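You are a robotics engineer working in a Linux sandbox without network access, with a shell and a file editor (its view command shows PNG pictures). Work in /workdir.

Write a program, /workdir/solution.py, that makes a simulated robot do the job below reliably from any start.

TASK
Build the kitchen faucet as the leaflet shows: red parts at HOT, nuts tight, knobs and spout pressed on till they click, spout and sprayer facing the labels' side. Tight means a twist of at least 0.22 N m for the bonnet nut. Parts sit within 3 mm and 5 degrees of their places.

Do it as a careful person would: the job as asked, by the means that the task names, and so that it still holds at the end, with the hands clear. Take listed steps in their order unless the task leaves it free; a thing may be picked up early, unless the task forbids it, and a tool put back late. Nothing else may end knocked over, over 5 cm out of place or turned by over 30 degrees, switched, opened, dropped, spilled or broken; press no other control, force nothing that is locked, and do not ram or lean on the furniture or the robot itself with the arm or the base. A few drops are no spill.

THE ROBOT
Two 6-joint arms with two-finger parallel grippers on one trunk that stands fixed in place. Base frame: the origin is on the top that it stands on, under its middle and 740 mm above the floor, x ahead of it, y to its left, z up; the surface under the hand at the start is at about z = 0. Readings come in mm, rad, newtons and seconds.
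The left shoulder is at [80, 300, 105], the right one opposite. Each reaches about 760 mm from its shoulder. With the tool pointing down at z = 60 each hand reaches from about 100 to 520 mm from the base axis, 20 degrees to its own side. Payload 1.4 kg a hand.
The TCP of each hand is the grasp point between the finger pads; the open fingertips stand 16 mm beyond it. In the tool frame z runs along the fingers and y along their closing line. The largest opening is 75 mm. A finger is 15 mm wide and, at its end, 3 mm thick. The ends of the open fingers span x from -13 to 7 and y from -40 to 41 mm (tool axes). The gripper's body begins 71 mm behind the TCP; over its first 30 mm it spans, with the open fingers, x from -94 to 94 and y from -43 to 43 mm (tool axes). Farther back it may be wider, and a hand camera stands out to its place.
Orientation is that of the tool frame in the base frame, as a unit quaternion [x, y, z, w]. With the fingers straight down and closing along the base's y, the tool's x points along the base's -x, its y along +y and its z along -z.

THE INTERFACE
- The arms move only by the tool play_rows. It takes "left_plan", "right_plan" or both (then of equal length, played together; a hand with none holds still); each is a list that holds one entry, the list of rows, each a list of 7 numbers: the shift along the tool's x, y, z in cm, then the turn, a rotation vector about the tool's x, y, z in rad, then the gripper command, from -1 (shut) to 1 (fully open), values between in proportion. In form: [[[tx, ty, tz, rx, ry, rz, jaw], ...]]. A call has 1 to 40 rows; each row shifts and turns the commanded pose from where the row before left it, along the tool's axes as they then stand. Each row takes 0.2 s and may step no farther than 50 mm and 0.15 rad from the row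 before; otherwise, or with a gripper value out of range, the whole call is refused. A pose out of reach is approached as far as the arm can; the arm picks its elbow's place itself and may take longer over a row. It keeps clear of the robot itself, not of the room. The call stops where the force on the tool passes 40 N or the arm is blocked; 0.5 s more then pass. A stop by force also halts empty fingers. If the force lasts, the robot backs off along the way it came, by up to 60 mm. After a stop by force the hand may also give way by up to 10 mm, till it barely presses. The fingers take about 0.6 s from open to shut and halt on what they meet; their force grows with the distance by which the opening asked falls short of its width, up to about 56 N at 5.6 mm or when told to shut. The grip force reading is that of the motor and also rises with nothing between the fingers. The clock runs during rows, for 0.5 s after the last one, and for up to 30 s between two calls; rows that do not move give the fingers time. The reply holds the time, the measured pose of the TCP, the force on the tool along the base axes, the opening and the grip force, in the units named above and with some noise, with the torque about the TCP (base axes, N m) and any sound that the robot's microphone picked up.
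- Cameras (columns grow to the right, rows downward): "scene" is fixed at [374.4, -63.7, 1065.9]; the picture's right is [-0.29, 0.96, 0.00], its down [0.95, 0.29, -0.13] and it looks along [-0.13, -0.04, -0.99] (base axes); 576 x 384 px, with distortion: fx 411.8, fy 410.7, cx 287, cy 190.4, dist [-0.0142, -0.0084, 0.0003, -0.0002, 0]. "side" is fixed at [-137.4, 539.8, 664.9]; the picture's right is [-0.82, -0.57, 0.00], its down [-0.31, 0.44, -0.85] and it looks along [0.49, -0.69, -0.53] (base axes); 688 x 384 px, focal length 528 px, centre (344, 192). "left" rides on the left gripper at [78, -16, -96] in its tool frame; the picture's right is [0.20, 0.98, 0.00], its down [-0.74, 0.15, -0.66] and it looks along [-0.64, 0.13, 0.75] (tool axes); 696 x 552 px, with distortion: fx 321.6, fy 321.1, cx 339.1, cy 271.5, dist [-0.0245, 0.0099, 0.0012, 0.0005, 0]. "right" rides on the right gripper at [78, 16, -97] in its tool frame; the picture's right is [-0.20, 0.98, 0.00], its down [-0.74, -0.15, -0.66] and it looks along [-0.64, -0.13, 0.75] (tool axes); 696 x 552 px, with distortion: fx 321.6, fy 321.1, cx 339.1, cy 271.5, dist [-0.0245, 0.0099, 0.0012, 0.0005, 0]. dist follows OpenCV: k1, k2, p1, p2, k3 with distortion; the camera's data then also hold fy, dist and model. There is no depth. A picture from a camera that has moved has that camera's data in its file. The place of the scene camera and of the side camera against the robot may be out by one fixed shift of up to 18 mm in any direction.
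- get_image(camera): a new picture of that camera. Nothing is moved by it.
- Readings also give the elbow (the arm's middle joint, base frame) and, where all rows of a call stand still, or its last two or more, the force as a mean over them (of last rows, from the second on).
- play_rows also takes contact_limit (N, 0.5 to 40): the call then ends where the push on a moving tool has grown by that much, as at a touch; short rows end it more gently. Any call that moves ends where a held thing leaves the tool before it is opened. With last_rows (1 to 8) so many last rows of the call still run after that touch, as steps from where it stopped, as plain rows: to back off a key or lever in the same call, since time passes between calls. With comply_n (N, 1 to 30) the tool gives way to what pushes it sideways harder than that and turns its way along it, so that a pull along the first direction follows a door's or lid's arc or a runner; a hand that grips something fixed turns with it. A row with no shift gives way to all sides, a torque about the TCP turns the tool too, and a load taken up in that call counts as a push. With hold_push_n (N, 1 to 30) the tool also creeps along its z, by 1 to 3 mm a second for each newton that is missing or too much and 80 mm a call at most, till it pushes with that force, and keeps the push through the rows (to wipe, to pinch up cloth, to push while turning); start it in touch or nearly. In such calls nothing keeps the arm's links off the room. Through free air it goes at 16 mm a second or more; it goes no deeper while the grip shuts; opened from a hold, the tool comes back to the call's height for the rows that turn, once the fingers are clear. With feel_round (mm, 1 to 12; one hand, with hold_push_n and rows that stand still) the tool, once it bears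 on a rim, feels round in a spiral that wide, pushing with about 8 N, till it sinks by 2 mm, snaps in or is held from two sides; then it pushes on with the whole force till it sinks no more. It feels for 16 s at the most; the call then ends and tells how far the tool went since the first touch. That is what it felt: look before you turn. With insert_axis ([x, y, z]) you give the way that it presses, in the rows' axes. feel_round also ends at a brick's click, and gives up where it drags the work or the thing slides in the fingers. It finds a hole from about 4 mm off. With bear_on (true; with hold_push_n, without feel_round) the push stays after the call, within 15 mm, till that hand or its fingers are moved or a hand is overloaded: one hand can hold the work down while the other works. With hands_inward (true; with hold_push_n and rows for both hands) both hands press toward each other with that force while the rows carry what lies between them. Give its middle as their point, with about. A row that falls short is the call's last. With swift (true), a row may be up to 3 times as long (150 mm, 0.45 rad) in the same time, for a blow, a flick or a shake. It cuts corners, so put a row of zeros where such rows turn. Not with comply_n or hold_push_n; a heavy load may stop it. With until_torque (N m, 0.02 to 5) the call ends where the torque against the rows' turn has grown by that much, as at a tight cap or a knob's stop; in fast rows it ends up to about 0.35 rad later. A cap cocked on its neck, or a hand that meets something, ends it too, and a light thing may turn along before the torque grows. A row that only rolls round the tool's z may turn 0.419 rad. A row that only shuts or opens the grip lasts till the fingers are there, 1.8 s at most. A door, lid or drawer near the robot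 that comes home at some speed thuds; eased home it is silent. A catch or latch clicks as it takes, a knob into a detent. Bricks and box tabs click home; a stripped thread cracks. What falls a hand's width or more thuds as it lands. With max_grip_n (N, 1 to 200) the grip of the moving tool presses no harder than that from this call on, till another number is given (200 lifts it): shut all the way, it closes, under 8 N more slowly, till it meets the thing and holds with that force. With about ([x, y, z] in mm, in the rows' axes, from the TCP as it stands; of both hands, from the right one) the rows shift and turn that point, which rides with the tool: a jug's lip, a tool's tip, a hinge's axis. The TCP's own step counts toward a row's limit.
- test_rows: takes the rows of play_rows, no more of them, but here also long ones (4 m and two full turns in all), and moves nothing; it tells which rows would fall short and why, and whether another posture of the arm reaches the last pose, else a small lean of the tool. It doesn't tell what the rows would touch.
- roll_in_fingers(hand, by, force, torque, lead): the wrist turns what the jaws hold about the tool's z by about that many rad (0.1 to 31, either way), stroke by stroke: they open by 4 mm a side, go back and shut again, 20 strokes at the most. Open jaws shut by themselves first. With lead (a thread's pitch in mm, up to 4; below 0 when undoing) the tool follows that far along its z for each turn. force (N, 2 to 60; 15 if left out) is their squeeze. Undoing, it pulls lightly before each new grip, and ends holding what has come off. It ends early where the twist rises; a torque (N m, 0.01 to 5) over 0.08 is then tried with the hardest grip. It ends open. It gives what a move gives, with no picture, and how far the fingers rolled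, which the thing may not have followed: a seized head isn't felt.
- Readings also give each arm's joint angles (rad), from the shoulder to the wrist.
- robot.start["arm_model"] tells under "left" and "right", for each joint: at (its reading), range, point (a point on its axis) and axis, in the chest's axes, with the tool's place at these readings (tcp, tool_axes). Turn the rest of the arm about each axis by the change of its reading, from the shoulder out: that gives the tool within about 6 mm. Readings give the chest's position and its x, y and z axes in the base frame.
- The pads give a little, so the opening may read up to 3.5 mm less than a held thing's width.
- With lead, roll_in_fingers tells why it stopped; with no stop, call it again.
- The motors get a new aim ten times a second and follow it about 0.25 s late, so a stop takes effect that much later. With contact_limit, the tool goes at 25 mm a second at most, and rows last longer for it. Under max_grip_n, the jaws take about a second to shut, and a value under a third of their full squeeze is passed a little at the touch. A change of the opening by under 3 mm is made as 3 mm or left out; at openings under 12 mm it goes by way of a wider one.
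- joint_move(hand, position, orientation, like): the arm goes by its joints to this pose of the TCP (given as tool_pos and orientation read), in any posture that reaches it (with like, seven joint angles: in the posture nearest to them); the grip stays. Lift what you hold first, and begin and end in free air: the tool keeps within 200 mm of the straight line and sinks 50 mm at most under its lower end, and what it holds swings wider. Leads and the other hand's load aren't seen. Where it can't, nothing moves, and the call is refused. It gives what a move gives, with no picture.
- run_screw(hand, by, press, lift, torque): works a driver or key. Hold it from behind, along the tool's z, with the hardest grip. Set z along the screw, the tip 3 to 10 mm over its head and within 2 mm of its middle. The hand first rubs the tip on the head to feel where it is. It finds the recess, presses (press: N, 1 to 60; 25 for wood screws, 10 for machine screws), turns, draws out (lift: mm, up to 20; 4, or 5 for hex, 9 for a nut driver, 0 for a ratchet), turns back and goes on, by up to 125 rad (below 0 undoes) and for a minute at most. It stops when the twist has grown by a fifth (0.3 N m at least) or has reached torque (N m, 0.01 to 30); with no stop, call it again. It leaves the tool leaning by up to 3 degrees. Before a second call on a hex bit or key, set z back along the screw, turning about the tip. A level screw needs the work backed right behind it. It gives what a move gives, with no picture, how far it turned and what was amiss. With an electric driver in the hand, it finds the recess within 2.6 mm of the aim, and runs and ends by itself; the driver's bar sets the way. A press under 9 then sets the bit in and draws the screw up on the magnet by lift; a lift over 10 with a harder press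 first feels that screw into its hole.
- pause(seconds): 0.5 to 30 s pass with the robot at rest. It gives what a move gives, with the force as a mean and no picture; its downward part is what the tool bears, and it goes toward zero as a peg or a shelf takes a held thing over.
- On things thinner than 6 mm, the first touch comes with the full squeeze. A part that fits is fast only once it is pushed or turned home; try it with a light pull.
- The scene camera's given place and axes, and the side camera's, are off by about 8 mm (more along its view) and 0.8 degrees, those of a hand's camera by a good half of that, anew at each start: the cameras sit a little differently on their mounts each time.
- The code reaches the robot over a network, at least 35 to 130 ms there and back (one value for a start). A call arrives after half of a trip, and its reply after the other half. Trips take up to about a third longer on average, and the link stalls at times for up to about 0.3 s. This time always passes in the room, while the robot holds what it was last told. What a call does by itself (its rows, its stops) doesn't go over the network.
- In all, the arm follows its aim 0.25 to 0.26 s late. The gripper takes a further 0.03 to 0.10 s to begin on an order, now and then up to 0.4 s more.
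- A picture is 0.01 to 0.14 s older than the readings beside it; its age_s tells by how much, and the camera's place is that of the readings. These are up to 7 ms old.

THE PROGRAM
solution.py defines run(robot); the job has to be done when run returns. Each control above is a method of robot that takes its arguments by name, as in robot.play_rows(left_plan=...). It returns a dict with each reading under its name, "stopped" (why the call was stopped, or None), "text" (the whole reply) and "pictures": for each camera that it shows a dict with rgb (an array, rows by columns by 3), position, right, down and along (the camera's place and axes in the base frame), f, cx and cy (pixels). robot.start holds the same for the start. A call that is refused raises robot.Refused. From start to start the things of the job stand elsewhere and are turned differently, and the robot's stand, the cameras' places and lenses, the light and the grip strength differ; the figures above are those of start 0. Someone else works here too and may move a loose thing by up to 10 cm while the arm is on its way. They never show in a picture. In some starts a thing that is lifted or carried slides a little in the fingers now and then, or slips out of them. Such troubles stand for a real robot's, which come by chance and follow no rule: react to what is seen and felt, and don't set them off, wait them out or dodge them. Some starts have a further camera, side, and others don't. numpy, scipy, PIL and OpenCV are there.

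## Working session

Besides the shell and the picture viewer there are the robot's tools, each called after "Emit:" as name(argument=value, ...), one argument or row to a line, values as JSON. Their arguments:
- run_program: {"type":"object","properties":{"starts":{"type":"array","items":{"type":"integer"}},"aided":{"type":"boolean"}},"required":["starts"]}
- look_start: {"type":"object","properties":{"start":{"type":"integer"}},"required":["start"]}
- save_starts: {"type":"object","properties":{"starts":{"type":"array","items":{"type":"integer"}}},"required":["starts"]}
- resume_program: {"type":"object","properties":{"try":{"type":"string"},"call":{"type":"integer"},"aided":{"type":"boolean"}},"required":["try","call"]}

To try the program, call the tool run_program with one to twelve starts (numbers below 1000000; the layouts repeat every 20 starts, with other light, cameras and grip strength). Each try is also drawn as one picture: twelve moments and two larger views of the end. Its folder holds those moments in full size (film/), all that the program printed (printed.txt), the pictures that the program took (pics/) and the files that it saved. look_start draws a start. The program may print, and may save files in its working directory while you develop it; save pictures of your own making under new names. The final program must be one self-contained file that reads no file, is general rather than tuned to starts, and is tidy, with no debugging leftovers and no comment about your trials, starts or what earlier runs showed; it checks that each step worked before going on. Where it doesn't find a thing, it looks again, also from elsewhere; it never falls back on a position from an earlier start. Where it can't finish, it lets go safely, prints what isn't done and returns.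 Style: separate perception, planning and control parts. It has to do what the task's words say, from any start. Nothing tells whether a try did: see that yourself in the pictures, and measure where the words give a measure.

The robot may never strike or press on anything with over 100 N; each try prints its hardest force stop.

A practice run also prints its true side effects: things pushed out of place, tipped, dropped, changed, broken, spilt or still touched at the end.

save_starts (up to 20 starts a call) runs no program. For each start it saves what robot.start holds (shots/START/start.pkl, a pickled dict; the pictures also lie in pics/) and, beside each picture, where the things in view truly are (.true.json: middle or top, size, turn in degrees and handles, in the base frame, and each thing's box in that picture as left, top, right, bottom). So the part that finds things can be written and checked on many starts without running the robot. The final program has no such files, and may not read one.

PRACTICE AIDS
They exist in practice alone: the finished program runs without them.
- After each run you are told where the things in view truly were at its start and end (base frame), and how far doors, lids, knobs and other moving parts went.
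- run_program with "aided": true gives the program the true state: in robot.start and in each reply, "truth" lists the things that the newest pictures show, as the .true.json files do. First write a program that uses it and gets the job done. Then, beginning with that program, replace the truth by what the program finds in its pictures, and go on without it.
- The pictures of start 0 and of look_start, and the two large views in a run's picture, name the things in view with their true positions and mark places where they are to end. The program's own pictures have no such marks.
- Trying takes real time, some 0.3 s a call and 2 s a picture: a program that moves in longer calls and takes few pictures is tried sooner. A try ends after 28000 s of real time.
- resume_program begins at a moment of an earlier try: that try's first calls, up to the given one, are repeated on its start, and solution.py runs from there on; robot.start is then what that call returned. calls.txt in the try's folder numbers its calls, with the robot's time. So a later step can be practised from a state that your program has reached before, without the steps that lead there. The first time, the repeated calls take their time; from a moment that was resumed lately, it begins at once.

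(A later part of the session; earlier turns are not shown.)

```bash
cd /workdir && cat src/36_find.py src/32_belief.py
```

```text
# ======================================================================================
# Perception: finding things on the table
# ======================================================================================

@functools.cache
def probes_of(shape, rest):
    """For a shape that lies in a given way: points of each colour seen from above, of the air and table beside it."""
    rest = resting(shape, rest)
    skin = carry(rest, shape.skin(4.0))
    spacing, low, high = np.clip(shape.radius / 30, 1.0, 3.0), skin.min(0), skin.max(0)
    axes = [np.arange(a - 1, b + 1, spacing) for a, b in zip(low, high)]
    grid = lattice(axes).reshape(-1, len(axes[2]), 3)
    depths = np.array([shape.distance(carry(inverse(rest), grid), 1.0, colour) for colour in shape.colours])
    tops = np.max((depths < 0) * np.arange(1, len(axes[2]) + 1), 2)
    on_top = (tops == tops.max(0)) & (tops > 0)
    probes = {}
    for colour, depth, columns in zip(shape.colours, depths, on_top):
        if columns.sum() > 0.1 * on_top.sum():
            deep = grid[columns][depth[columns] < 0.6 * max(depth[columns].min(), -5)]
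            probes[colour] = scattered(deep[::1 + len(deep) // 2000], 20)
    ground = lattice([np.arange(a - 12, b + 12, 3.0) for a, b in zip(low[:2], high[:2])] + [[0.0]])
    room, nearest = cKDTree(skin[:, :2]).query(ground[:, :2])
    beside = (room > 6) & (room < 10)
    air = scattered(np.c_[ground[beside, :2], skin[nearest[beside], 2]], 24)
    return {**probes, "not " + shape.colours[on_top.sum(1).argmax()]: air, "table": scattered(ground[beside], 24)}


class TopMap:
    """The colours of some views, laid onto level planes over the table. Known things are left out."""
    CELL, CORNER, COUNTS, BORDER = 4.0, np.array([-40.0, -740.0]), (200, 330), 64
    PLACES = (lattice([np.arange(n) for n in COUNTS]) * CELL + CORNER).reshape(*COUNTS, 2)

    def __init__(self, world, views, left_out=None):
        self.views, self.pixels, self.layers = views, {}, {}
        for view in views:
            view.camera = world.camera(view.posture)
        self.masks = [world.unexplained(view, left_out) for view in views]

    def samples(self, colour, height):
        """For each view the likeness to a colour at a plane's cells, and which of them it shows."""
        if height not in self.pixels:
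            places = np.dstack([self.PLACES, np.full(self.COUNTS, height)]).astype(np.float32)
            self.pixels = {kept: self.pixels[kept] for kept in list(self.pixels)[-3:]}
            self.pixels[height] = [view.project(places).astype(np.float16) for view in self.views]
        return [(sample(view.colours[colour], pixels) / np.float32(255), sample(mask, pixels) > 0)
                for view, mask, pixels in zip(self.views, self.masks, self.pixels[height])]

    def layer(self, colour, height):
        key = colour, 12.0 * round(height / 12)
        if key not in self.layers:
            total, count = 0.03, 0.2
            for likeness, shown in self.samples(colour.split()[-1], key[1]):
                total, count = total + shown * (1 - likeness if " " in colour else likeness), count + shown
            self.layers[key] = np.pad((total / count).astype(np.float32), self.BORDER)
        return self.layers[key]

    def agreement(self, probes, rotation):
        """For each cell, how well the colours fit a thing that stands there with this rotation."""
        total = np.zeros(self.COUNTS, np.float32)
        for colour, points in probes.items():
            points, share = points @ rotation.T, np.zeros(self.COUNTS, np.float32)
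            for (i, j), height in zip(np.round(points[:, :2] / self.CELL).astype(int) + self.BORDER, points[:, 2]):
                share += self.layer(colour, height)[i:i + self.COUNTS[0], j:j + self.COUNTS[1]]
            total += np.log(share / len(points) + (0.3 if colour == "table" else 0.03))
        return np.exp(total / len(probes))

    def candidates(self, thing, rest, allowed, count):
        """The likeliest poses of a thing that lies on the table in a given way."""
        probes = probes_of(thing.shape, rest)
        reach = max(np.linalg.norm(points[:, :2], axis=1).max() for points in probes.values())
        yaws = np.arange(0, thing.period(rest) or DEG, np.clip(10 / reach, 4 * DEG, 30 * DEG))
        merits = np.array([self.agreement(probes, turn((0, 0, yaw))) for yaw in yaws]) * allowed
        best, found = merits.max(0), []
        for _ in range(count):
            cell = np.unravel_index(best.argmax(), best.shape)
            frame = shift(*self.PLACES[cell]) @ spin(z=yaws[merits[(slice(None), *cell)].argmax()])
            found.append(frame @ resting(thing.shape, rest))
            best[np.linalg.norm(self.PLACES - self.PLACES[cell], axis=2) < max(24, 0.3 * reach)] = 0
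        return found


class Tumble:
    """Seeks a thing that may lean on others in any way: among random poses, of which the best are shaken again and again."""
    GREYS, LEVELS = (None, "chrome", "white", "black"), np.arange(0, 200, 12.0)

    def __init__(self, world, views, thing):
        self.thing, self.random, shape = thing, np.random.default_rng(0), thing.shape
        grid, skin = lattice([np.arange(a - 9, b + 9, 2.0) for a, b in zip(*shape.box)]), shape.skin(3.0)
        depths = {colour: shape.distance(grid, 12.0, colour) for colour in shape.colours}
        self.cores = {colour: scattered(grid[depth < 0.6 * max(depth.min(), -9)], 16)
                      for colour, depth in depths.items() if depth.min() < 0.4 * np.min(list(depths.values()))}
        self.main = min(depths, key=lambda colour: depths[colour].sum())
        self.air = scattered(grid[np.abs(shape.distance(grid) - 8) < 1], 50)
        self.outward = unit(self.air - skin[cKDTree(skin).query(self.air)[1]])
        self.cells = lattice([TopMap.PLACES[:, 0, 0], TopMap.PLACES[0, :, 1], self.LEVELS]).astype(np.float32)
        free = np.ones(len(self.cells), bool)
        for other in world.things:
            free &= other.shape.distance(carry(inverse(world.frame(other)), self.cells), 3) > 1
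        self.volumes, inner = {}, slice(TopMap.BORDER, -TopMap.BORDER)
        for colour in self.cores:
            top = TopMap(world, views, self.GREYS if colour in self.GREYS else (None, colour))
            volume = np.dstack([top.layer(colour, level)[inner, inner] for level in self.LEVELS])
            self.volumes[colour] = volume * free.reshape(volume.shape)

    def likeness(self, colour, places):
        index = (places - self.cells[0]) / [TopMap.CELL, TopMap.CELL, self.LEVELS[1]]
        return ndimage.map_coordinates(self.volumes[colour], np.moveaxis(index, -1, 0), order=0)

    def merits(self, frames):
        beside = (1 - (frames[:, 2, :3] @ self.outward.T) ** 2) ** 2 + 1e-6
        total = np.log(np.average(1.1 - self.likeness(self.main, carry(frames, self.air)), 1, beside))
        for colour, points in self.cores.items():
            total += (1 + (colour == self.main)) * np.log(self.likeness(colour, carry(frames, points)).mean(1) + 0.05)
        return total - 10 * (frames[:, 2, 2] < np.cos(self.thing.most_tilt))

    def turned(self, rotations, points, places=None):
        """Poses that turn each about one of the points, and take that to a place."""
        pivots, rotations = self.random.choice(points, len(rotations)), rotations.as_matrix()
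        return pose_array((pivots if places is None else places) - np.einsum("nij,nj->ni", rotations, pivots), rotations)

    def candidates(self, allowed, count):
        shape, random, cores, frames = self.thing.shape, self.random, np.vstack(list(self.cores.values())), []
        for colour, points in self.cores.items():
            odds = (self.volumes[colour] * allowed[..., None]).ravel() ** 4
            places = random.choice(self.cells, 30000, p=odds / odds.sum())
            frames.append(self.turned(Rotation.random(len(places), random), points, places))
        frames = np.vstack(frames)
        marks = scattered(cores, 3) if self.thing.symmetry else shape.middle + 15 * np.array([-UP, UP])
        for size in np.geomspace(20, 3, 9):
            frames = frames[np.argsort(-self.merits(frames))]
            first = np.unique(np.round(carry(frames, marks) / 24), axis=0, return_index=True)[1]
            best = frames[np.sort(first)[:int(100 * size)]]
            turns = Rotation.from_rotvec(random.normal(0, size / (shape.radius + 20), (16 * len(best), 3)))
            shaken = np.repeat(best, 16, 0) @ self.turned(turns, cores)
            shaken[:, :3, 3] += random.normal(0, size / 4, (len(shaken), 3))
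            frames = np.vstack([best, shaken])
        places = carry(frames, marks).reshape(len(frames), -1)
        return frames[spread_out(places, self.merits(frames), max(12, shape.radius / 4), count)]


class Clutter:
    """Whatever else is in the way: the space that views show, but never as bare table or as a known thing."""
    LAYER = 12.0
    HEIGHTS = np.arange(LAYER / 2, 330, LAYER)

    def __init__(self, top, world):
        filled = []
        for height in self.HEIGHTS:
            likeness, shown = (np.array(part) for part in zip(*top.samples("bare", height)))
            filled.append(np.any(shown & (likeness < 0.3), 0) & ~np.any(shown & (likeness > 0.7), 0))
        filled = ndimage.grey_closing(ndimage.grey_opening(np.dstack(filled), (3, 3, 1)), (5, 5, 1))
        cells = np.argwhere(filled)
        places = np.c_[TopMap.PLACES[cells[:, 0], cells[:, 1]], self.HEIGHTS[cells[:, 2]]]
        for shape, frame in [(STAND, np.eye(4))] + [(thing.shape, world.frame(thing)) for thing in world.things]:
            filled[tuple(cells[shape.distance(carry(inverse(frame), places), 10) < 10].T)] = False
        filled[..., 2:] = np.logical_and.accumulate(filled[..., 2:], 2)
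        inside = ndimage.distance_transform_edt(ndimage.binary_fill_holes(filled[..., 2]), TopMap.CELL)
        likely = filled & (self.HEIGHTS < 70 + 1.4 * np.maximum(inside[..., None] - 45, 0))
        self.fields = [self.field(part) for part in (filled, likely)]

    def field(self, filled):
        """Each cell's distance from the filled ones."""
        level = [cv2.distanceTransform(np.uint8(~layer), cv2.DIST_L2, cv2.DIST_MASK_PRECISE) for layer in np.moveaxis(filled, 2, 0)]
        level = (TopMap.CELL * np.minimum(np.dstack(level), 200)) ** 2
        return np.sqrt(np.dstack([np.min(level + np.float32(self.HEIGHTS - height) ** 2, 2) for height in self.HEIGHTS]))

    def distances(self, points):
        """The distances from all that may be filled, and from what likely is: wide things alone are taken as tall."""
        index = (points - np.r_[TopMap.CORNER, self.HEIGHTS[0]]) / [TopMap.CELL, TopMap.CELL, self.LAYER]
        return [ndimage.map_coordinates(field, np.moveaxis(index, -1, 0), order=1, mode="nearest") - TopMap.CELL / 2
                for field in self.fields]


class Trial:
    """A guess at a thing's pose, and what has come of fitting it to views."""

    def __init__(self, world, thing, frame, spread, parent, views):
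        self.world, self.thing, self.frame, self.spread, self.parent, self.fits = world, thing, frame, spread, parent, []
        world.put(thing, frame, spread, parent)
        worth = [world.sight(view, thing) ** 2 / np.linalg.norm(view.camera[:3, 3] - world.middle(thing)) for view in views]
        self.views = [views[k] for k in np.argsort(worth)[::-1] if worth[k] > 0]
        self.state = world.state()

    def adopt(self):
        self.world.put(self.thing, self.frame, self.spread, self.parent)
        self.world.restore(self.state)

    def advance(self):
        if len(self.fits) < len(self.views):
            self.adopt()
            self.fits.append(self.world.measure(self.views[len(self.fits)], self.thing, 0.4, 2))
            self.state = self.world.state()

    def merit(self):
        """Edges count in all views; colours in the best one, since glare washes them out."""
        support, likeness, share = np.reshape(self.fits, (-1, 3)).T
        return (share ** 2 @ support + 0.04) / (share @ share + 0.2) * np.sqrt(np.max(likeness * ramp(share, 0, 0.5), initial=0))


Guesses = namedtuple("Guesses", "frames spread odds", defaults=(1.0,))


def locate(world, thing, groups, views, least, parent=None):
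    """Puts a thing at the guess that fits the views best; each group drops its worse ones view by view. Gives the merit."""
    before, merit, best = world.state(), 0.0, None
    for frames, spread, odds in groups:
        trials = [Trial(world, thing, frame, spread, parent, views) for frame in frames]
        for keep in (len(trials), len(trials) // 4 + 5, 3, 2):
            trials = trials[:keep]
            for trial in trials:
                trial.advance()
            trials.sort(key=Trial.merit, reverse=True)
        if trials and odds * trials[0].merit() > max(merit, least):
            merit, best = odds * trials[0].merit(), trials[0]
        world.restore(before)
    world.forget(thing)
    if best:
        best.adopt()
    return merit


class Finder:
    """Finds the kit's things in the views of a survey. A part in doubt may have fallen since it was last seen."""
    LEAST = 0.33

    def __init__(self, world, kit):
        self.world, self.kit, self.last, self.doubted = world, kit, {}, set()
        reach = np.min([np.linalg.norm(TopMap.PLACES - SHOULDER[hand][:2], axis=2) for hand in HANDS], 0)
        self.allowed = (reach < 680) & (TopMap.PLACES[..., 0] > -10)

    def holes(self):
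        """The poses of a thing that stands in a free hole of the holder."""
        if self.kit.holder not in self.world.things:
            return []
        taken = [self.world.frame(thing)[:2, 3] for thing in self.world.things if thing is not self.kit.holder]
        frames = [self.world.frame(self.kit.holder) @ shift(y=y, z=HOLDER_FLOOR) for y in (-HOLDER_HOLE, HOLDER_HOLE)]
        return [frame for frame in frames if all(np.linalg.norm(frame[:2, 3] - place) > 25 for place in taken)]

    def find_body(self, views):
        """Until the body has been seen, the two arms' views don't agree: each arm tries by itself."""
        world, body, before, found = self.world, self.kit.body, self.world.state(), []
        for hand in HANDS:
            own = [view for view in views if view.posture.hand == hand]
            frames = TopMap(world, own).candidates(body, UPRIGHT, self.allowed, 3)
            frames += [frame @ shift(y=2 * BODY.middle[1]) @ spin(z=np.pi) for frame in frames]
            if merit := locate(world, body, [Guesses(frames, doubt(15, 0.05, 0.05, 4))], own, self.LEAST):
                found.append((merit, world.frame(body)))
            world.restore(before)
            world.forget(body)
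        if found:
            world.put(body, max(found, key=lambda pair: pair[0])[1], doubt(8, 0.05, 0.05, 2))

    def calibrate(self, views):
        """Fits the body in one arm's views, beginning with each of the best, and keeps what suits them all most."""
        world, body, before, results = self.world, self.kit.body, self.world.state(), []
        views = sorted((view for view in views if world.sight(view, body) > 0.3), key=lambda view: -world.sight(view, body))
        for first in range(min(len(views), 3)):
            world.restore(before)
            fits = [world.measure(view, body, 0.52, 6) for view in views[first:] + views[:first]]
            results.append((sum(fit.support * fit.share for fit in fits), world.state()))
        world.restore(max(results, key=lambda pair: pair[0], default=(0, before))[1])

    def standing(self, thing, top):
        """Guesses at a thing that stands upright: where its colours show, or in the holder."""
        kit = self.kit
        count = 0 if thing is kit.spout else 14 if thing in (kit.plate, kit.ring) else 5
        frames = top.candidates(thing, UPRIGHT, self.allowed, count)
        if thing not in (kit.spout, kit.sprayer):
            return Guesses(frames, doubt(6, 0.05, 0.05, 30 if thing in kit.cartridges else 5))
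        frames = [frame @ spin(z=yaw) for frame in frames + self.holes() for yaw in YAWS[::6]]
        return Guesses(frames, doubt(4, 1, 1.2, 8) if thing is kit.spout else doubt(5, 0.5, 0.05, 25), self.odds(thing))

    def odds(self, thing):
        """The spout's chrome shows weak edges; less will do while it is known to stand in the holder."""
        return 1.4 if thing is self.kit.spout and thing not in self.doubted else 1.0

    def fallen(self, part, top):
        """Guesses at a part that has fallen: in each of its rests, as it last was, and leaning anyhow."""
        near = self.allowed * np.exp(-np.sum((TopMap.PLACES - self.last[part][:2, 3]) ** 2, 2) / 450 ** 2)
        groups = [Guesses(top.candidates(part, rest, near, 6), doubt(6, 0.3, 0.5, 12)) for rest in part.rests]
        frames = [self.last[part], *Tumble(self.world, top.views, part).candidates(near, 30)]
        return groups + [Guesses(frames, doubt(5, 6, 7, 7), 0.85)]

    def find(self, thing, views):
        self.world.forget(thing)
        top = TopMap(self.world, views)
        groups = [self.standing(thing, top)] + (self.fallen(thing, top) if thing in self.doubted else [])
        return locate(self.world, thing, groups, views, self.LEAST)

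    def lose(self, thing):
        """Forgets a thing's pose but for where to look for it."""
        if thing in self.world.things:
            self.last[thing] = self.world.frame(thing)
            self.world.forget(thing)

    def take_stock(self, views):
        """Finds the body, once, and anew all that lies loose: first where it was, then elsewhere."""
        world, kit = self.world, self.kit
        order = [*kit.knobs, *kit.nuts, kit.holder, kit.spout, kit.plate, *kit.cartridges, kit.sprayer, kit.ring]
        for thing in order:
            if thing.parent is None or thing in self.doubted:
                self.lose(thing)
        if kit.body not in world.things:
            self.find_body(views)
        for hand in HANDS if kit.body in world.things else ():
            self.calibrate([view for view in views if view.posture.hand == hand])
        for thing in order:
            if thing not in world.things and thing in self.last and thing not in self.doubted:
                guess = Guesses([self.last[thing]], doubt(4, 0.3, 0.3, 5), self.odds(thing))
                if not locate(world, thing, [guess], views, self.LEAST) and thing in kit.parts:
                    self.doubted.add(thing)
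        for thing in order:
            if thing not in world.things:
                self.find(thing, views)
        if all(nut in world.things and nut.parent is None for nut in kit.nuts):
            seats = sorted((nut.seat for nut in kit.nuts), key=lambda seat: seat[1, 3])
            for nut, seat in zip(sorted(kit.nuts, key=lambda nut: world.frame(nut)[1, 3]), seats):
                nut.seat = seat
        self.map_clutter(views)

    def map_clutter(self, views):
        self.world.clutter = Clutter(TopMap(self.world, views), self.world)


class Outline:
    """The edges that a thing shows in a view, and how they move with a filter's unknowns."""

    def __init__(self, view, points, directions, to_camera, unknowns, columns, share=1.0):
        self.view, self.points, self.directions, self.to_camera, self.share = view, points, directions, to_camera, share
        self.gains, frame = np.zeros((6, len(unknowns))), to_camera(unknowns)
        for column in columns:
            step = 1e-4 * (np.arange(len(unknowns)) == column)
            self.gains[:, column] = difference(to_camera(unknowns + step), frame) / 1e-4

    def place(self, unknowns, points=None):
        """The points' pixels, and how these move with a nudge of the thing in the camera's frame."""
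        frame = self.to_camera(unknowns)
        local = carry(frame, self.points if points is None else points)
        depth = np.maximum(local[:, 2], 5.0)[:, None, None]
        slopes = np.concatenate([np.broadcast_to(np.eye(2), (len(local), 2, 2)), -local[:, :2, None] / depth], 2)
        slopes = slopes * self.view.focal[:, None] / depth
        return self.view.pixels(local), np.concatenate([slopes, np.cross((local - frame[:3, 3])[:, None], slopes)], 2)

    def normals(self, unknowns):
        frame = self.to_camera(unknowns)
        return self.view.normals(carry(frame, self.points), self.directions @ frame[:3, :3].T)

    def match(self, unknowns, window):
        """For each point: how far its edge lies off, how a nudge changes that, and how far to trust it."""
        (pixels, slopes), normals = self.place(unknowns), self.normals(unknowns)
        offsets, contrast = self.view.edges(pixels, normals, window)
        trust = contrast ** 2 / (contrast ** 2 + 0.04 ** 2) * self.view.shows(pixels)
        return offsets, np.einsum("ni,nij->nj", normals, slopes), trust

    def likeness(self, unknowns, spots):
        """How well the picture's colours agree with the thing's coloured spots."""
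        shares = [self.view.likeness(colour, self.place(unknowns, points)[0], 1).mean() for colour, points in spots.items()]
        return np.exp(np.mean(np.log(np.add(shares, 0.01)))) if shares else 0.8

    def boldness(self, unknowns):
        """The contrast across all of the outline, less what plain ground would give."""
        return np.sum(self.view.contrast(self.place(unknowns)[0], self.normals(unknowns), 1.3) - 0.33)

    def support(self, unknowns):
        """The share of the points that have an edge right where they show; long straight runs count less."""
        offsets, _, trust = self.match(unknowns, 2)
        shown, normals = self.view.shows(self.place(unknowns)[0]), self.normals(unknowns)
        weights = shown / (0.2 + np.mean(np.exp(25 * ((normals @ normals[::3].T) ** 2 - 1)), 1))
        return weights @ (trust * (np.abs(offsets) < 0.9)) / max(weights.sum(), 25)


class Belief:
    """A Kalman filter over named groups of unknowns."""
    PIXEL_NOISE = 1.5

    def __init__(self):
        self.slots, self.mean, self.covariance = {}, np.zeros(0), np.zeros((0, 0))

    def restart(self, key, spread, mean=0.0):
        if key not in self.slots:
            self.slots[key] = slice(len(self.mean), len(self.mean) + len(spread))
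            self.mean, self.covariance = np.pad(self.mean, (0, len(spread))), np.pad(self.covariance, (0, len(spread)))
        self.loosen(key, spread, keep=0.0)
        self.mean[self.slots[key]] = mean

    def loosen(self, key, spread, keep=1.0):
        """Keeps a share of a group's values and adds doubt to them."""
        slot, keep = self.slots[key], np.broadcast_to(keep, np.shape(spread))
        self.mean[slot] *= keep
        self.covariance[slot] *= keep[:, None]
        self.covariance[:, slot] *= keep
        self.covariance[slot, slot] += np.diag(np.square(spread))

    def columns(self, keys):
        return [k for key in keys for k in range(len(self.mean))[self.slots[key]]]

    def learn(self, predict, observed, noise):
        """Takes in that a function of the unknowns was observed to have these values."""
        expected = predict(self.mean)
        slopes = np.array([predict(self.mean + step) - expected for step in 1e-4 * np.eye(len(self.mean))]).T / 1e-4
        cross = self.covariance @ slopes.T
        gain = cross @ np.linalg.inv(slopes @ cross + np.diag(np.broadcast_to(noise, expected.shape) ** 2))
        self.mean, self.covariance = self.mean + gain @ (observed - expected), self.covariance - gain @ cross.T

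    def fit(self, outlines, windows, start=None):
        """The mean and covariance that the outlines' edges lead to; nothing is changed yet."""
        gains = np.vstack([outline.gains for outline in outlines])
        cross = self.covariance @ gains.T
        spread, unknowns = gains @ cross, self.mean if start is None else start
        for window in windows:
            matches = [outline.match(unknowns, window) for outline in outlines]
            offsets, trust = (np.concatenate([match[k] for match in matches]) for k in (0, 2))
            slopes = block_diag(*[match[1] for match in matches])
            wanted = offsets + slopes @ gains @ (unknowns - self.mean)
            for scale in np.maximum(window * np.array([0.6, 0.4, 0.3, 0.2, 0.2]), 0.5):
                misses = wanted - slopes @ (gains @ (unknowns - self.mean))
                weighted = slopes.T * trust / (1 + (misses / scale) ** 2) ** 2 / self.PIXEL_NOISE ** 2
                told = weighted @ slopes
                share = np.linalg.inv(np.eye(len(told)) + told @ spread)
                unknowns = self.mean + cross @ share @ weighted @ wanted
        covariance = self.covariance - cross @ share @ told @ cross.T
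        return unknowns, (covariance + covariance.T) / 2

    def guesses(self, outline, spots, count):
        """Searches the range of doubt, coarse to fine, for where the outline and its coloured spots fit best."""
        cross = self.covariance @ outline.gains.T
        sizes, axes = np.linalg.eigh(outline.gains @ cross)
        sizes = np.maximum(sizes, 1e-12)
        few = np.linspace(0, len(outline.points) - 1, min(len(outline.points), 120)).astype(int)
        pixels, slopes = (a[few] for a in outline.place(self.mean))
        normals, root = outline.normals(self.mean)[few], axes * np.sqrt(sizes)
        _, reach, modes = np.linalg.svd(slopes.reshape(-1, 6) @ root / np.sqrt(len(few)), full_matrices=False)
        nudges = root @ modes.T
        spots = {colour: outline.place(self.mean, points) for colour, points in spots.items()}

        def merits(cells, step):
            total = outline.view.contrast(pixels + np.einsum("nij,cj->cni", slopes @ nudges, cells), normals, step).mean(1)
            for colour, (places, moves) in spots.items():
                places = places + np.einsum("nij,cj->cni", moves @ nudges, cells)
                total += outline.view.likeness(colour, places, step).mean(1) / len(spots)
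            return total - 0.004 * np.sum(cells ** 2, 1)

        step = 1.5
        while np.prod(2 * np.floor(3.2 * reach / step) + 1) > 6000:
            step *= 1.25
        cells = lattice([np.arange(-n, n + 1) for n in np.floor(3.2 * reach / step)]) * step / reach
        cells = cells[np.linalg.norm(cells, axis=1) < 4]
        while True:
            cells = cells[spread_out(cells, merits(cells, step), step / reach, 3 * count)]
            if step < 2:
                break
            step /= 2
            around = lattice([(-1, 0, 1) if 2.5 * r > step else (0,) for r in reach]) * step / reach
            cells = (cells[:, None] + around[np.count_nonzero(around, axis=1) <= 3]).reshape(-1, 6)
        return [self.mean + cross @ (axes / sizes) @ axes.T @ nudges @ cell for cell in cells[:count]]


def spread_out(cells, merits, apart, count):
    """The numbers of the best cells, none of them a close neighbour of a better one."""
    chosen, merits = [], merits.copy()
    while len(chosen) < count and np.isfinite(merits.max()):
        chosen.append(merits.argmax())
        merits[np.all(np.abs(cells - cells[chosen[-1]]) < np.multiply(1.01, apart), 1)] = -np.inf
    return chosen
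```

```bash
cd /workdir && cat src/50_plan.py src/60_arm.py
```

```text
# ======================================================================================
# Planning: free space, ways through it, and the choice of a hand and a grip
# ======================================================================================

def overview(hand, swing, yaw=35 * DEG, roll=110 * DEG):
    """A posture well above everything, with the camera looking down; the angles count toward the robot's middle."""
    inward = -SIDE[hand]
    return np.array([inward * swing, -10 * DEG, 85 * DEG, 85 * DEG, np.pi / 2 - inward * yaw, inward * roll])


def parked(hand):
    return overview(hand, -105 * DEG)


def survey_postures(hand, number):
    """Where a hand looks from in a survey; every other survey looks from elsewhere. It ends parked."""
    outward, inward = ((30,), (40, 5, -30, -65)) if hand == "left" else ((-30, 10, 50), (30, -5, -40, -75))
    yaw, roll, offset = ((35, 110, 0), (45, 75, -17))[number % 2]
    return [overview(hand, (swing + offset) * DEG, sign * yaw * DEG, sign * roll * DEG)
            for sign, swings in ((-1, outward), (1, inward)) for swing in swings] + [parked(hand)]


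def raised(hand, joints, heights):
    """Postures with the tool straight above where it is, leaning outward no more than the arm demands."""
    tool, axis = tool_pose(hand, joints), np.array([np.sin(joints[0]), -np.cos(joints[0]), 0])
    leans = [turn(axis * lean) @ tool[:3, :3] for lean in np.arange(0, 80, 3) * DEG]
    options = joints_for(hand, np.array([[pose(tool[:3, 3] + height * UP, lean) for lean in leans] for height in heights]))
    merits = np.minimum(joint_room(options), 0.05) - 0.001 * np.arange(len(leans))
    return [row[merit.argmax()] for row, merit in zip(options, merits) if merit.max() > -0.04] or [joints]


def hubs(joints):
    """Postures high over the table, at the swing and roll of the given one."""
    return [np.r_[joints[0], np.array(middle) * DEG, joints[5]] for middle in ((8, 85, 60, 90), (-10, 85, 80, 90))]


class Space:
    """What stands in the way of one arm, as things are now and with the other arm parked."""
    FAR = 40.0

    def __init__(self, world, hand, without=()):
        self.world, self.hand = world, hand
        self.obstacles = [(KEEP_OUT, np.eye(4))] + [(thing.shape, inverse(world.frame(thing))) for thing in world.things
                                                    if thing.parent not in HANDS and thing not in without]
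        self.other_arm = cKDTree(link_balls(OTHER[hand], parked(OTHER[hand]))[0])

    def rooms(self, joints, gap, load=None):
        """For each of many postures the room to each known obstacle, and to the clutter as it may be and likely is."""
        tools = self.world.tool(Posture(self.hand, joints))
        centres, radii = arm_balls(self.hand, joints, tools, gap)
        if load:
            centres = np.concatenate([centres, carry(tools @ self.world.seat(load), load.points)], 1)
            radii = np.r_[radii, np.full(len(load.points), 2.0)]
        distances = [shape.distance(carry(inward, centres), self.FAR + radii.max()) for shape, inward in self.obstacles]
        distances += [centres[..., 2], self.other_arm.query(centres, distance_upper_bound=150)[0] - 50]
        shoulder, elbow = np.moveaxis(links(self.hand, joints)[0][:, :2, None], 1, 0)
        share = np.clip(np.sum((centres - shoulder) * (elbow - shoulder), -1, keepdims=True) / UPPER_ARM ** 2, 0, 1)
        distances.append(np.linalg.norm(centres - shoulder - share * (elbow - shoulder), axis=-1) - 50)
        distances[-1][:, :len(LINK_PLACES)] = np.inf
        rooms = np.minimum((np.array(distances + self.world.clutter.distances(centres)) - radii).min(2), self.FAR)
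        return rooms[:-2], rooms[-2], rooms[-1]

    def crowding(self, joints, gap, scale, load=None):
        """For each of many postures how near it comes to things, fading over a scale in mm; and its least room."""
        known, possible, likely = self.rooms(joints, gap, load)
        rooms = np.vstack([known, np.maximum(possible, -scale) + 2 * scale, np.maximum(likely, -2 * scale)])
        return np.sum(np.exp(-rooms / scale), 0), known.min(0), likely

    def stroke_costs(self, tools, rise, gap, push=0.0):
        """The cost of moving straight up and down over each of many poses of the tool; infinite where it can't be."""
        def costs_of(some):
            joints = self.world.readings_for(self.hand, np.array([shift(z=height) @ some for height in np.linspace(0, rise, 3)]))
            pressing = joints[0] + give(self.hand, joints[0], -push * UP, np.zeros(3))
            reserve = np.minimum(joint_room(joints).min(0), joint_room(pressing) + 0.02)
            found, fine = np.full(len(some), np.inf), reserve > -0.005
            if fine.any():
                crowding, room, _ = (part.reshape(3, -1) for part in self.crowding(joints[:, fine].reshape(-1, 6), gap, 6.0))
                risky = (reserve[fine] < 0.03) | (room.min(0) < 1.5)
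                found[fine] = np.where(room.min(0) > -2, crowding.max(0) + np.exp(-reserve[fine] / 0.07) + 6 * risky, np.inf)
            return found

        centres, radii = gripper_balls(self.hand, round(gap))
        costs, likely = np.full(tools.shape[:-2], np.inf), tools[..., 2, 2] < -0.15
        for centre, radius in zip(centres[radii > 12], radii[radii > 12]):
            likely &= tools[..., 2, :3] @ centre + tools[..., 2, 3] > radius - 2
        if likely.any():
            first, back = kinds(tools[likely].reshape(-1, 16))
            batches = np.array_split(tools[likely][first], len(first) // 500 + 1)
            costs[likely] = np.concatenate([costs_of(batch) for batch in batches])[back]
        return costs

    def leg(self, start, end, gap):
        """The cost and the least room of going from one posture to another by the joints."""
        ends = carry(tool_pose(self.hand, np.linspace(start, end, 5)), np.array([[0, 0, 15], [90, 0, -100], [-90, 0, -90]]))
        length = np.linalg.norm(np.diff(ends, axis=0), axis=2).sum(0).max()
        crowding, room, likely = self.crowding(np.linspace(start, end, int(length / 20) + 3), gap, 9.0,
                                               self.world.held_by(self.hand))
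        least = min(room[1:-1].min(), likely[1:-1].min() + 15)
        return 40 + length * (1 + 25 * crowding.mean()) + 600 * np.exp(-least / 3), least

    def way_out(self, load):
        """The sideways shift over the table after which a held thing can be lifted without catching anywhere."""
        shifts = np.vstack([np.zeros(3), ring_of(10, 0, 5.3)[0], ring_of(20, 0, 10.5)[0]])
        stages = [(0.5, 0), (1, 0), (1, 10), (1, 20), (1, 35)]
        tools = np.array([[pose(share * way + height * UP) for way in shifts] for share, height in stages])
        joints = self.world.readings_for(self.hand, tools @ self.world.frame(self.hand))
        rooms = self.rooms(np.nan_to_num(joints).reshape(-1, 6), self.world.gaps[self.hand], load)[0]
        costs = np.exp(-rooms / 3).sum(0).reshape(len(stages), -1).sum(0) + 0.03 * np.linalg.norm(shifts, axis=1)
        return shifts[np.argmin(costs + 100 * (joint_room(joints[1]) < 0))]

    def route(self, goal, gap):
        """A way to a posture, as pairs of a posture and the least room on the way to it."""
        start, heights = self.world.joints(self.hand), (30, 65, 110, 170, 240)
        nodes = [start, goal] + [node for end in (start, goal) for node in raised(self.hand, end, heights) + hubs(end)]
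        places = tool_pose(self.hand, np.array(nodes))[:, :3, 3]
        costs, rooms = 40 + 2 * np.linalg.norm(places[:, None] - places, axis=2), {}
        while True:
            before, way = dijkstra(costs, indices=0, return_predecessors=True)[1], [1]
            while way[0]:
                way.insert(0, before[way[0]])
            legs = list(zip(way, way[1:]))
            if all(leg in rooms for leg in legs):
                return [(nodes[b], rooms[a, b]) for a, b in legs]
            for a, b in legs:
                if (a, b) not in rooms:
                    costs[a, b], rooms[a, b] = self.leg(nodes[a], nodes[b], gap)


Choice = namedtuple("Choice", "cost hand grip goal", defaults=(np.inf, None, None, None))
Goals = namedtuple("Goals", "parent frames costs", defaults=(0.0,))


def cheapest(choices):
    return min(choices, key=lambda choice: choice.cost, default=Choice())


class Planner:
    """Chooses hands, grips and places."""

    def __init__(self, world):
        self.world, self.shunned = world, []

    def taking_costs(self, hand, part, grips, frames, rise, push=0.0):
        """The cost of each grip on a part at one or many poses. Grips like one that failed cost more."""
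        tools = frames[..., None, :, :] @ grips.approaches
        costs = grips.costs[hand] + Space(self.world, hand, [part]).stroke_costs(tools, rise, part.opening, push)
        for tool in [tool for which, thing, tool in self.shunned if (which, thing) == (hand, part)]:
            costs += np.exp(-np.sum(((tools - tool) * [1, 1, 1, 0.02]) ** 2, (-2, -1)) / 0.3)
        return costs + 0.1 * np.linalg.norm((tools - self.world.frame(hand))[..., :3, :3], axis=(-2, -1)) ** 0.5

    def placing_costs(self, hand, part, tools, goals):
        """For each of the tool's poses on a part the cost of reaching each goal, in each lean that is allowed there."""
        leans = LEANS[:1] if goals.parent else part.leans
        tools = (self.world.frame(goals.parent) @ goals.frames)[:, None] @ tools[:, None, None] @ leans
        costs = Space(self.world, hand, [part]).stroke_costs(tools, part.clear, part.parting)
        return costs + np.reshape(goals.costs, (-1, 1)) + 1.5 * (np.arange(len(leans)) > 0)

    def carrying_costs(self, hand, part, grips, frames, goals):
        """The cost of each grip for taking a part from one or many poses to the handiest of the goals."""
        costs = self.taking_costs(hand, part, grips, frames, part.rise) + (grips.fitting[hand] if goals.parent else 0.0)
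        least, placing = np.min(np.atleast_2d(costs), 0), np.full(costs.shape[-1], np.inf)
        best = np.argsort(least)[:min(np.isfinite(least).sum(), 250)]
        if len(best):
            first, back = kinds(grips.tools[best].reshape(-1, 16) if part.symmetry else grips.tools[best, 2])
            placing[best] = self.placing_costs(hand, part, grips.tools[best[first]], goals).min((1, 2))[back]
        return costs + placing

    def carrying(self, part, goals):
        """The best way to take a part from where it is to one of the goals."""
        frame = self.world.frame(part)
        grips = part.grips_at(frame)
        return cheapest(Choice(cost, hand, grip) for hand in HANDS
                        for cost, grip in zip(self.carrying_costs(hand, part, grips, frame, goals), grips.each))

    def pressing(self, part):
        """The best way to hold a seated part for pressing it home: upright and near its axis."""
        grips, frame = part.grips, self.world.frame(part)
        extra = np.sum((grips.tools[:, :2, 3] / 12) ** 2, 1) + lean_cost(np.arccos(-grips.tools[:, 2, 2]))
        return cheapest(Choice(cost, hand, grip) for hand in HANDS
                        for cost, grip in zip(self.taking_costs(hand, part, grips, frame, 12.0, PRESS) + extra, grips.each))

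    def turning(self, part, frame, angle):
        """The best way to turn a seated part by as much of an angle as one stroke can; the goal is that much."""
        angles, choices = np.linspace(0, angle, int(np.ceil(abs(angle) / YAWS[1] - 0.01)) + 1), []
        for hand in HANDS:
            costs = self.taking_costs(hand, part, part.grips, frame @ np.array([spin(z=yaw) for yaw in angles]), 8.0)
            totals = np.maximum.accumulate(costs, 0)[1:] + 0.8 * angle / angles[1:, None]
            step, grip = np.unravel_index(totals.argmin(), totals.shape)
            choices.append(Choice(totals[step, grip], hand, part.grips.each[grip], angles[step + 1]))
        return cheapest(choices)

    def viewing(self, place, distance, eyes):
        """The best way to look at a place from nearby, and from elsewhere than some eyes; the goal is the tool's pose."""
        angles, choices = lattice([YAWS, np.arange(0, 50, 10) * DEG]), []
        tools = np.array([pose(place, aim(yaw, pitch)) @ shift(z=-distance) for yaw, pitch in angles])
        for hand in HANDS:
            costs = Space(self.world, hand).stroke_costs(tools, 0.0, FULL_GAP) + lean_cost(angles[:, 1])
            for eye in eyes:
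                costs += 3 * np.exp(-np.sum(((tools @ CAMERA_MOUNT[hand])[:, :3, 3] - eye) ** 2, 1) / 100 ** 2)
            choices.append(Choice(costs.min(), hand, None, tools[costs.argmin()]))
        return cheapest(choices)

    def table_spots(self, part, rest, near):
        """Free poses of a part on the table in one of its rests, by preference near a place."""
        yaws = np.arange(0, part.period(rest) or DEG, 45 * DEG)
        places = lattice([np.arange(120.0, 460, 20), np.arange(-300.0, 301, 20), yaws])
        frames = pose_array(places * [1, 1, 0], about_axis(2, places[:, 2])) @ resting(part.shape, rest)
        points = carry(frames, part.points[:30])
        rooms = [shape.distance(carry(inward, points), 70) for shape, inward in Space(self.world, HANDS[0], [part]).obstacles]
        rooms = np.min(rooms + self.world.clutter.distances(points), (0, 2))
        merits = np.where(rooms > 15, rooms - 0.15 * np.linalg.norm(places[:, :2] - near, axis=1), -np.inf)
        return frames[spread_out(places, merits, [45, 45, 0.5], 4 + 4 * len(yaws))]

    def stopovers(self, part, goals):
        """Places on the table where a part can be taken anew, each with the cost of going on to one of the goals."""
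        rests = [UPRIGHT] * part.stands + [rest for rest in part.rests if rest != UPSIDE_DOWN and not upright(self.world.frame(part))]
        frames, costs = [np.zeros((0, 4, 4))], [np.zeros(0)]
        for rest in rests:
            if len(spots := self.table_spots(part, rest, (240, 0))):
                grips = part.grips_at(spots[0])
                onward = np.min([self.carrying_costs(hand, part, grips, spots, goals) for hand in HANDS], (0, 2))
                frames.append((spots[np.isfinite(onward), None] @ part.turns).reshape(-1, 4, 4))
                costs.append(np.repeat(onward[np.isfinite(onward)], len(part.turns)))
        return Goals(None, np.vstack(frames), np.concatenate(costs))

    def resting_places(self, part):
        """Places on the table that are handy for a held part; those where it stands firm and upright are best."""
        frame, rests = self.world.frame(part), (UPRIGHT, *part.rests)
        groups = [(self.table_spots(part, rest, frame[:2, 3])[:, None] @ part.turns).reshape(-1, 4, 4) for rest in rests]
        costs = np.repeat([4.0 * ((rest == UPRIGHT) != part.stands) for rest in rests], [len(group) for group in groups])
        return Goals(None, np.vstack(groups), costs + np.linalg.norm((np.vstack(groups) - frame)[:, :3], axis=(1, 2)) / 200)


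# ======================================================================================
# Control: one arm
# ======================================================================================

NO_FORCE = np.zeros(3)


class Mishap(Exception):
    """A step did not go as it should."""


def between(start, end, stride):
    """Poses on the straight way to the end, a row apart."""
    change = difference(end, start)
    count = int(np.ceil(max(np.linalg.norm(change[:3]) / stride, np.linalg.norm(change[3:]) / 0.14, 1e-6)))
    return [nudged(start, change * (k + 1) / count) for k in range(count)]


class Arm:
    """Turns true poses into rows, allowing for the joints' softness and friction, and keeps the world up to date."""
    WIGGLE = np.outer([16, -13, 10, -7, 4, -2, 0], [1, 1, -1, 1, 1, 1]) * 1e-3
    DRAG = np.array([3, 6, 8, 7, 4, 3]) * 1e-3
    TOUCH = 7.0

    def __init__(self, robot, world, hand):
        self.robot, self.world, self.hand = robot, world, hand
        self.command, self.opening, self.reply = self.reading(), FULL_GAP, robot.start
        self.trim, self.borne, self.snapped, self.adrift = np.zeros(6), 0.0, False, True

    def reading(self):
        return tool_pose(self.hand, self.world.joints(self.hand))

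    def pose(self):
        return self.world.frame(self.hand)

    def gap(self):
        return self.world.gaps[self.hand]

    def biased(self, joints, force=NO_FORCE):
        """The angles to ask for, so that the joints rest at these, bearing the load and pressing it with a force."""
        load = self.world.held_by(self.hand)
        seat, middle = (self.world.seat(load), load.shape.middle) if load else (np.eye(4), np.zeros(3))
        return (joints + self.trim + give(self.hand, joints, self.borne * UP, carry(seat, middle))
                + give(self.hand, joints, force, seat[:3, 3]))

    def miss(self, target):
        return self.readings_for(target) - self.world.joints(self.hand)

    def readings_for(self, targets):
        joints = self.world.readings_for(self.hand, targets)
        if not np.isfinite(joints).all():
            raise Mishap("a pose is out of reach")
        return joints

    def aims(self, joints):
        """The poses to command for one or many sets of joint angles."""
        return tool_pose(self.hand, np.clip(joints, JOINT_LOW + 0.002, JOINT_HIGH - 0.002))

    def call(self, control, **arguments):
        try:
            self.reply = control(**arguments)
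        except self.robot.Refused as refusal:
            raise Mishap(f"a move was refused: {refusal}") from refusal
        self.world.read(self.reply)
        self.snapped |= "snap" in self.reply["text"]
        self.adrift = self.adrift or bool(self.reply["stopped"]) or "out of reach" in self.reply["text"]
        return self.reply["text"]

    def play(self, poses, **options):
        """Sends commanded poses as rows. Tells whether they ran to the end, and not into a limit that was asked for."""
        jaw = float(np.clip(2 * self.opening / FULL_GAP - 1, -1, 1))
        poses = [step for a, b in zip([self.command, *poses], poses) for step in between(a, b, 48.0)]
        for first in range(0, len(poses), 40):
            way = [self.command] + poses[first:first + 40]
            steps = [inverse(a) @ b for a, b in zip(way, way[1:])]
            rows = [[*map(float, step[:3, 3] / 10), *map(float, turn_vector(step[:3, :3])), jaw] for step in steps]
            text = self.call(self.robot.play_rows, **{self.hand + "_plan": [rows]}, **options)
            self.command = way[-1]
            if "on the row's line" in text:
                passed = [p for a, b in zip(way, way[1:]) for p in between(a, b, 0.25)]
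                self.command = min(passed, key=lambda p: np.linalg.norm((p - self.reading())[:3, 3]))
            elif self.reply["stopped"]:
                self.command = self.reading()
            if self.reply["stopped"]:
                if "asked" not in text:
                    raise Mishap(self.reply["stopped"])
                return False
        return True

    def anchor(self):
        """After a stop of either arm the commanded pose is known only roughly; a joint move to the spot sets it anew."""
        if self.adrift:
            here, self.adrift = self.aims(self.biased(self.world.joints(self.hand))), False
            self.call(self.robot.joint_move, hand=self.hand, position=here[:3, 3].tolist(),
                      orientation=Rotation.from_matrix(here[:3, :3]).as_quat().tolist(),
                      like=list(self.reply[self.hand + "_joint angles"]))
            self.command = here

    def follow(self, postures, strides=None):
        """Goes through postures by the joints, starting and ending each leg gently."""
        self.trim = np.zeros(6)
        self.anchor()
        ends, poses = [joints_for(self.hand, self.command)] + [self.biased(joints) for joints in postures], []
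        for start, end, stride in zip(ends, ends[1:], strides or [45.0] * len(postures)):
            fine = tool_pose(self.hand, np.linspace(start, end, 21))
            steps = np.array([difference(b, a) for a, b in zip(fine, fine[1:])])
            rows = 20 * np.max([np.linalg.norm(steps[:, :3], axis=1), 320 * np.linalg.norm(steps[:, 3:], axis=1)]) / stride
            paces = np.cumsum([0.5] + [1.0] * max(0, int(np.ceil(rows - 0.75))) + [0.25])
            poses += list(self.aims(start + np.outer(paces / paces[-1], end - start)))
        self.play(poses)
        self.adrift |= np.allclose(postures[-1], parked(self.hand))

    def trace(self, targets, force=NO_FORCE, **options):
        """Goes through true poses, a row each, leading the joints against their friction."""
        joints = self.readings_for(np.array(targets))
        moves = joints - np.vstack([self.world.joints(self.hand), joints[:-1]])
        leads = self.DRAG * np.clip(moves * min(len(joints), 5) / 0.02, -1, 1)
        return self.play(list(self.aims(self.biased(joints, force) + leads)), **options)

    def line(self, target, stride=15.0, force=NO_FORCE, **options):
        return self.trace(between(self.pose(), target, stride), force, **options)

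    def drag(self, way):
        """Slides the held thing over the table; tells whether it came. Under an edge it jams unless the wrist is led."""
        target = pose(way) @ self.pose()
        for pull in (0, 4, 6, 9, 13):
            self.line(target, 4.0, pull * unit(way))
            self.bear_down(0.0)
            if (target - self.pose())[:3, 3] @ unit(way) < 4:
                return True
        return False

    def feel_to(self, target, slack=2.5):
        """Goes straight toward a true pose until something is in the way; gives the distance that is left."""
        left, arrived = np.inf, False
        while True:
            if arrived:
                farther = self.aims(joints_for(self.hand, self.command) + 0.8 * self.miss(target))
                self.play(between(self.command, farther, 8.0), contact_limit=self.TOUCH)
            else:
                arrived = self.line(target, 8.0, contact_limit=self.TOUCH)
            before, left = left, np.linalg.norm((self.pose() - target)[:3, 3])
            if left < slack or before - left < 1:
                return left

    def settle(self, target, tolerance=1.0):
        """Comes to rest at a true pose in free air. A fading wiggle frees the joints from their friction."""
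        for number in range(3):
            self.anchor()
            if np.linalg.norm(difference(self.pose(), target) * [1, 1, 0.4, 50, 50, 50]) < tolerance:
                break
            self.play(list(self.aims(self.biased(self.readings_for(target)) + self.WIGGLE)))
            miss = self.miss(target)
            if number == 0 and np.abs(miss).max() > 0.012:
                self.adrift = True
            else:
                self.trim = np.clip(self.trim + 0.8 * miss - 0.5 * np.clip(miss, -0.004, 0.004), -0.012, 0.012)

    def bear_down(self, push):
        """Stays where it is and pushes straight down; with no push, it takes the strain off the joints."""
        self.trim = np.zeros(6)
        self.play(between(self.command, self.aims(self.biased(self.world.joints(self.hand), -push * UP)), 8.0))

    def set_opening(self, opening, force=200.0):
        self.opening = opening
        self.play([self.command], max_grip_n=force)
        if opening:
            self.anchor()

    def picture(self):
        return self.robot.get_image(camera=self.hand)["pictures"][self.hand]

    def look(self):
        return self.world.view(self.hand, self.picture())
```

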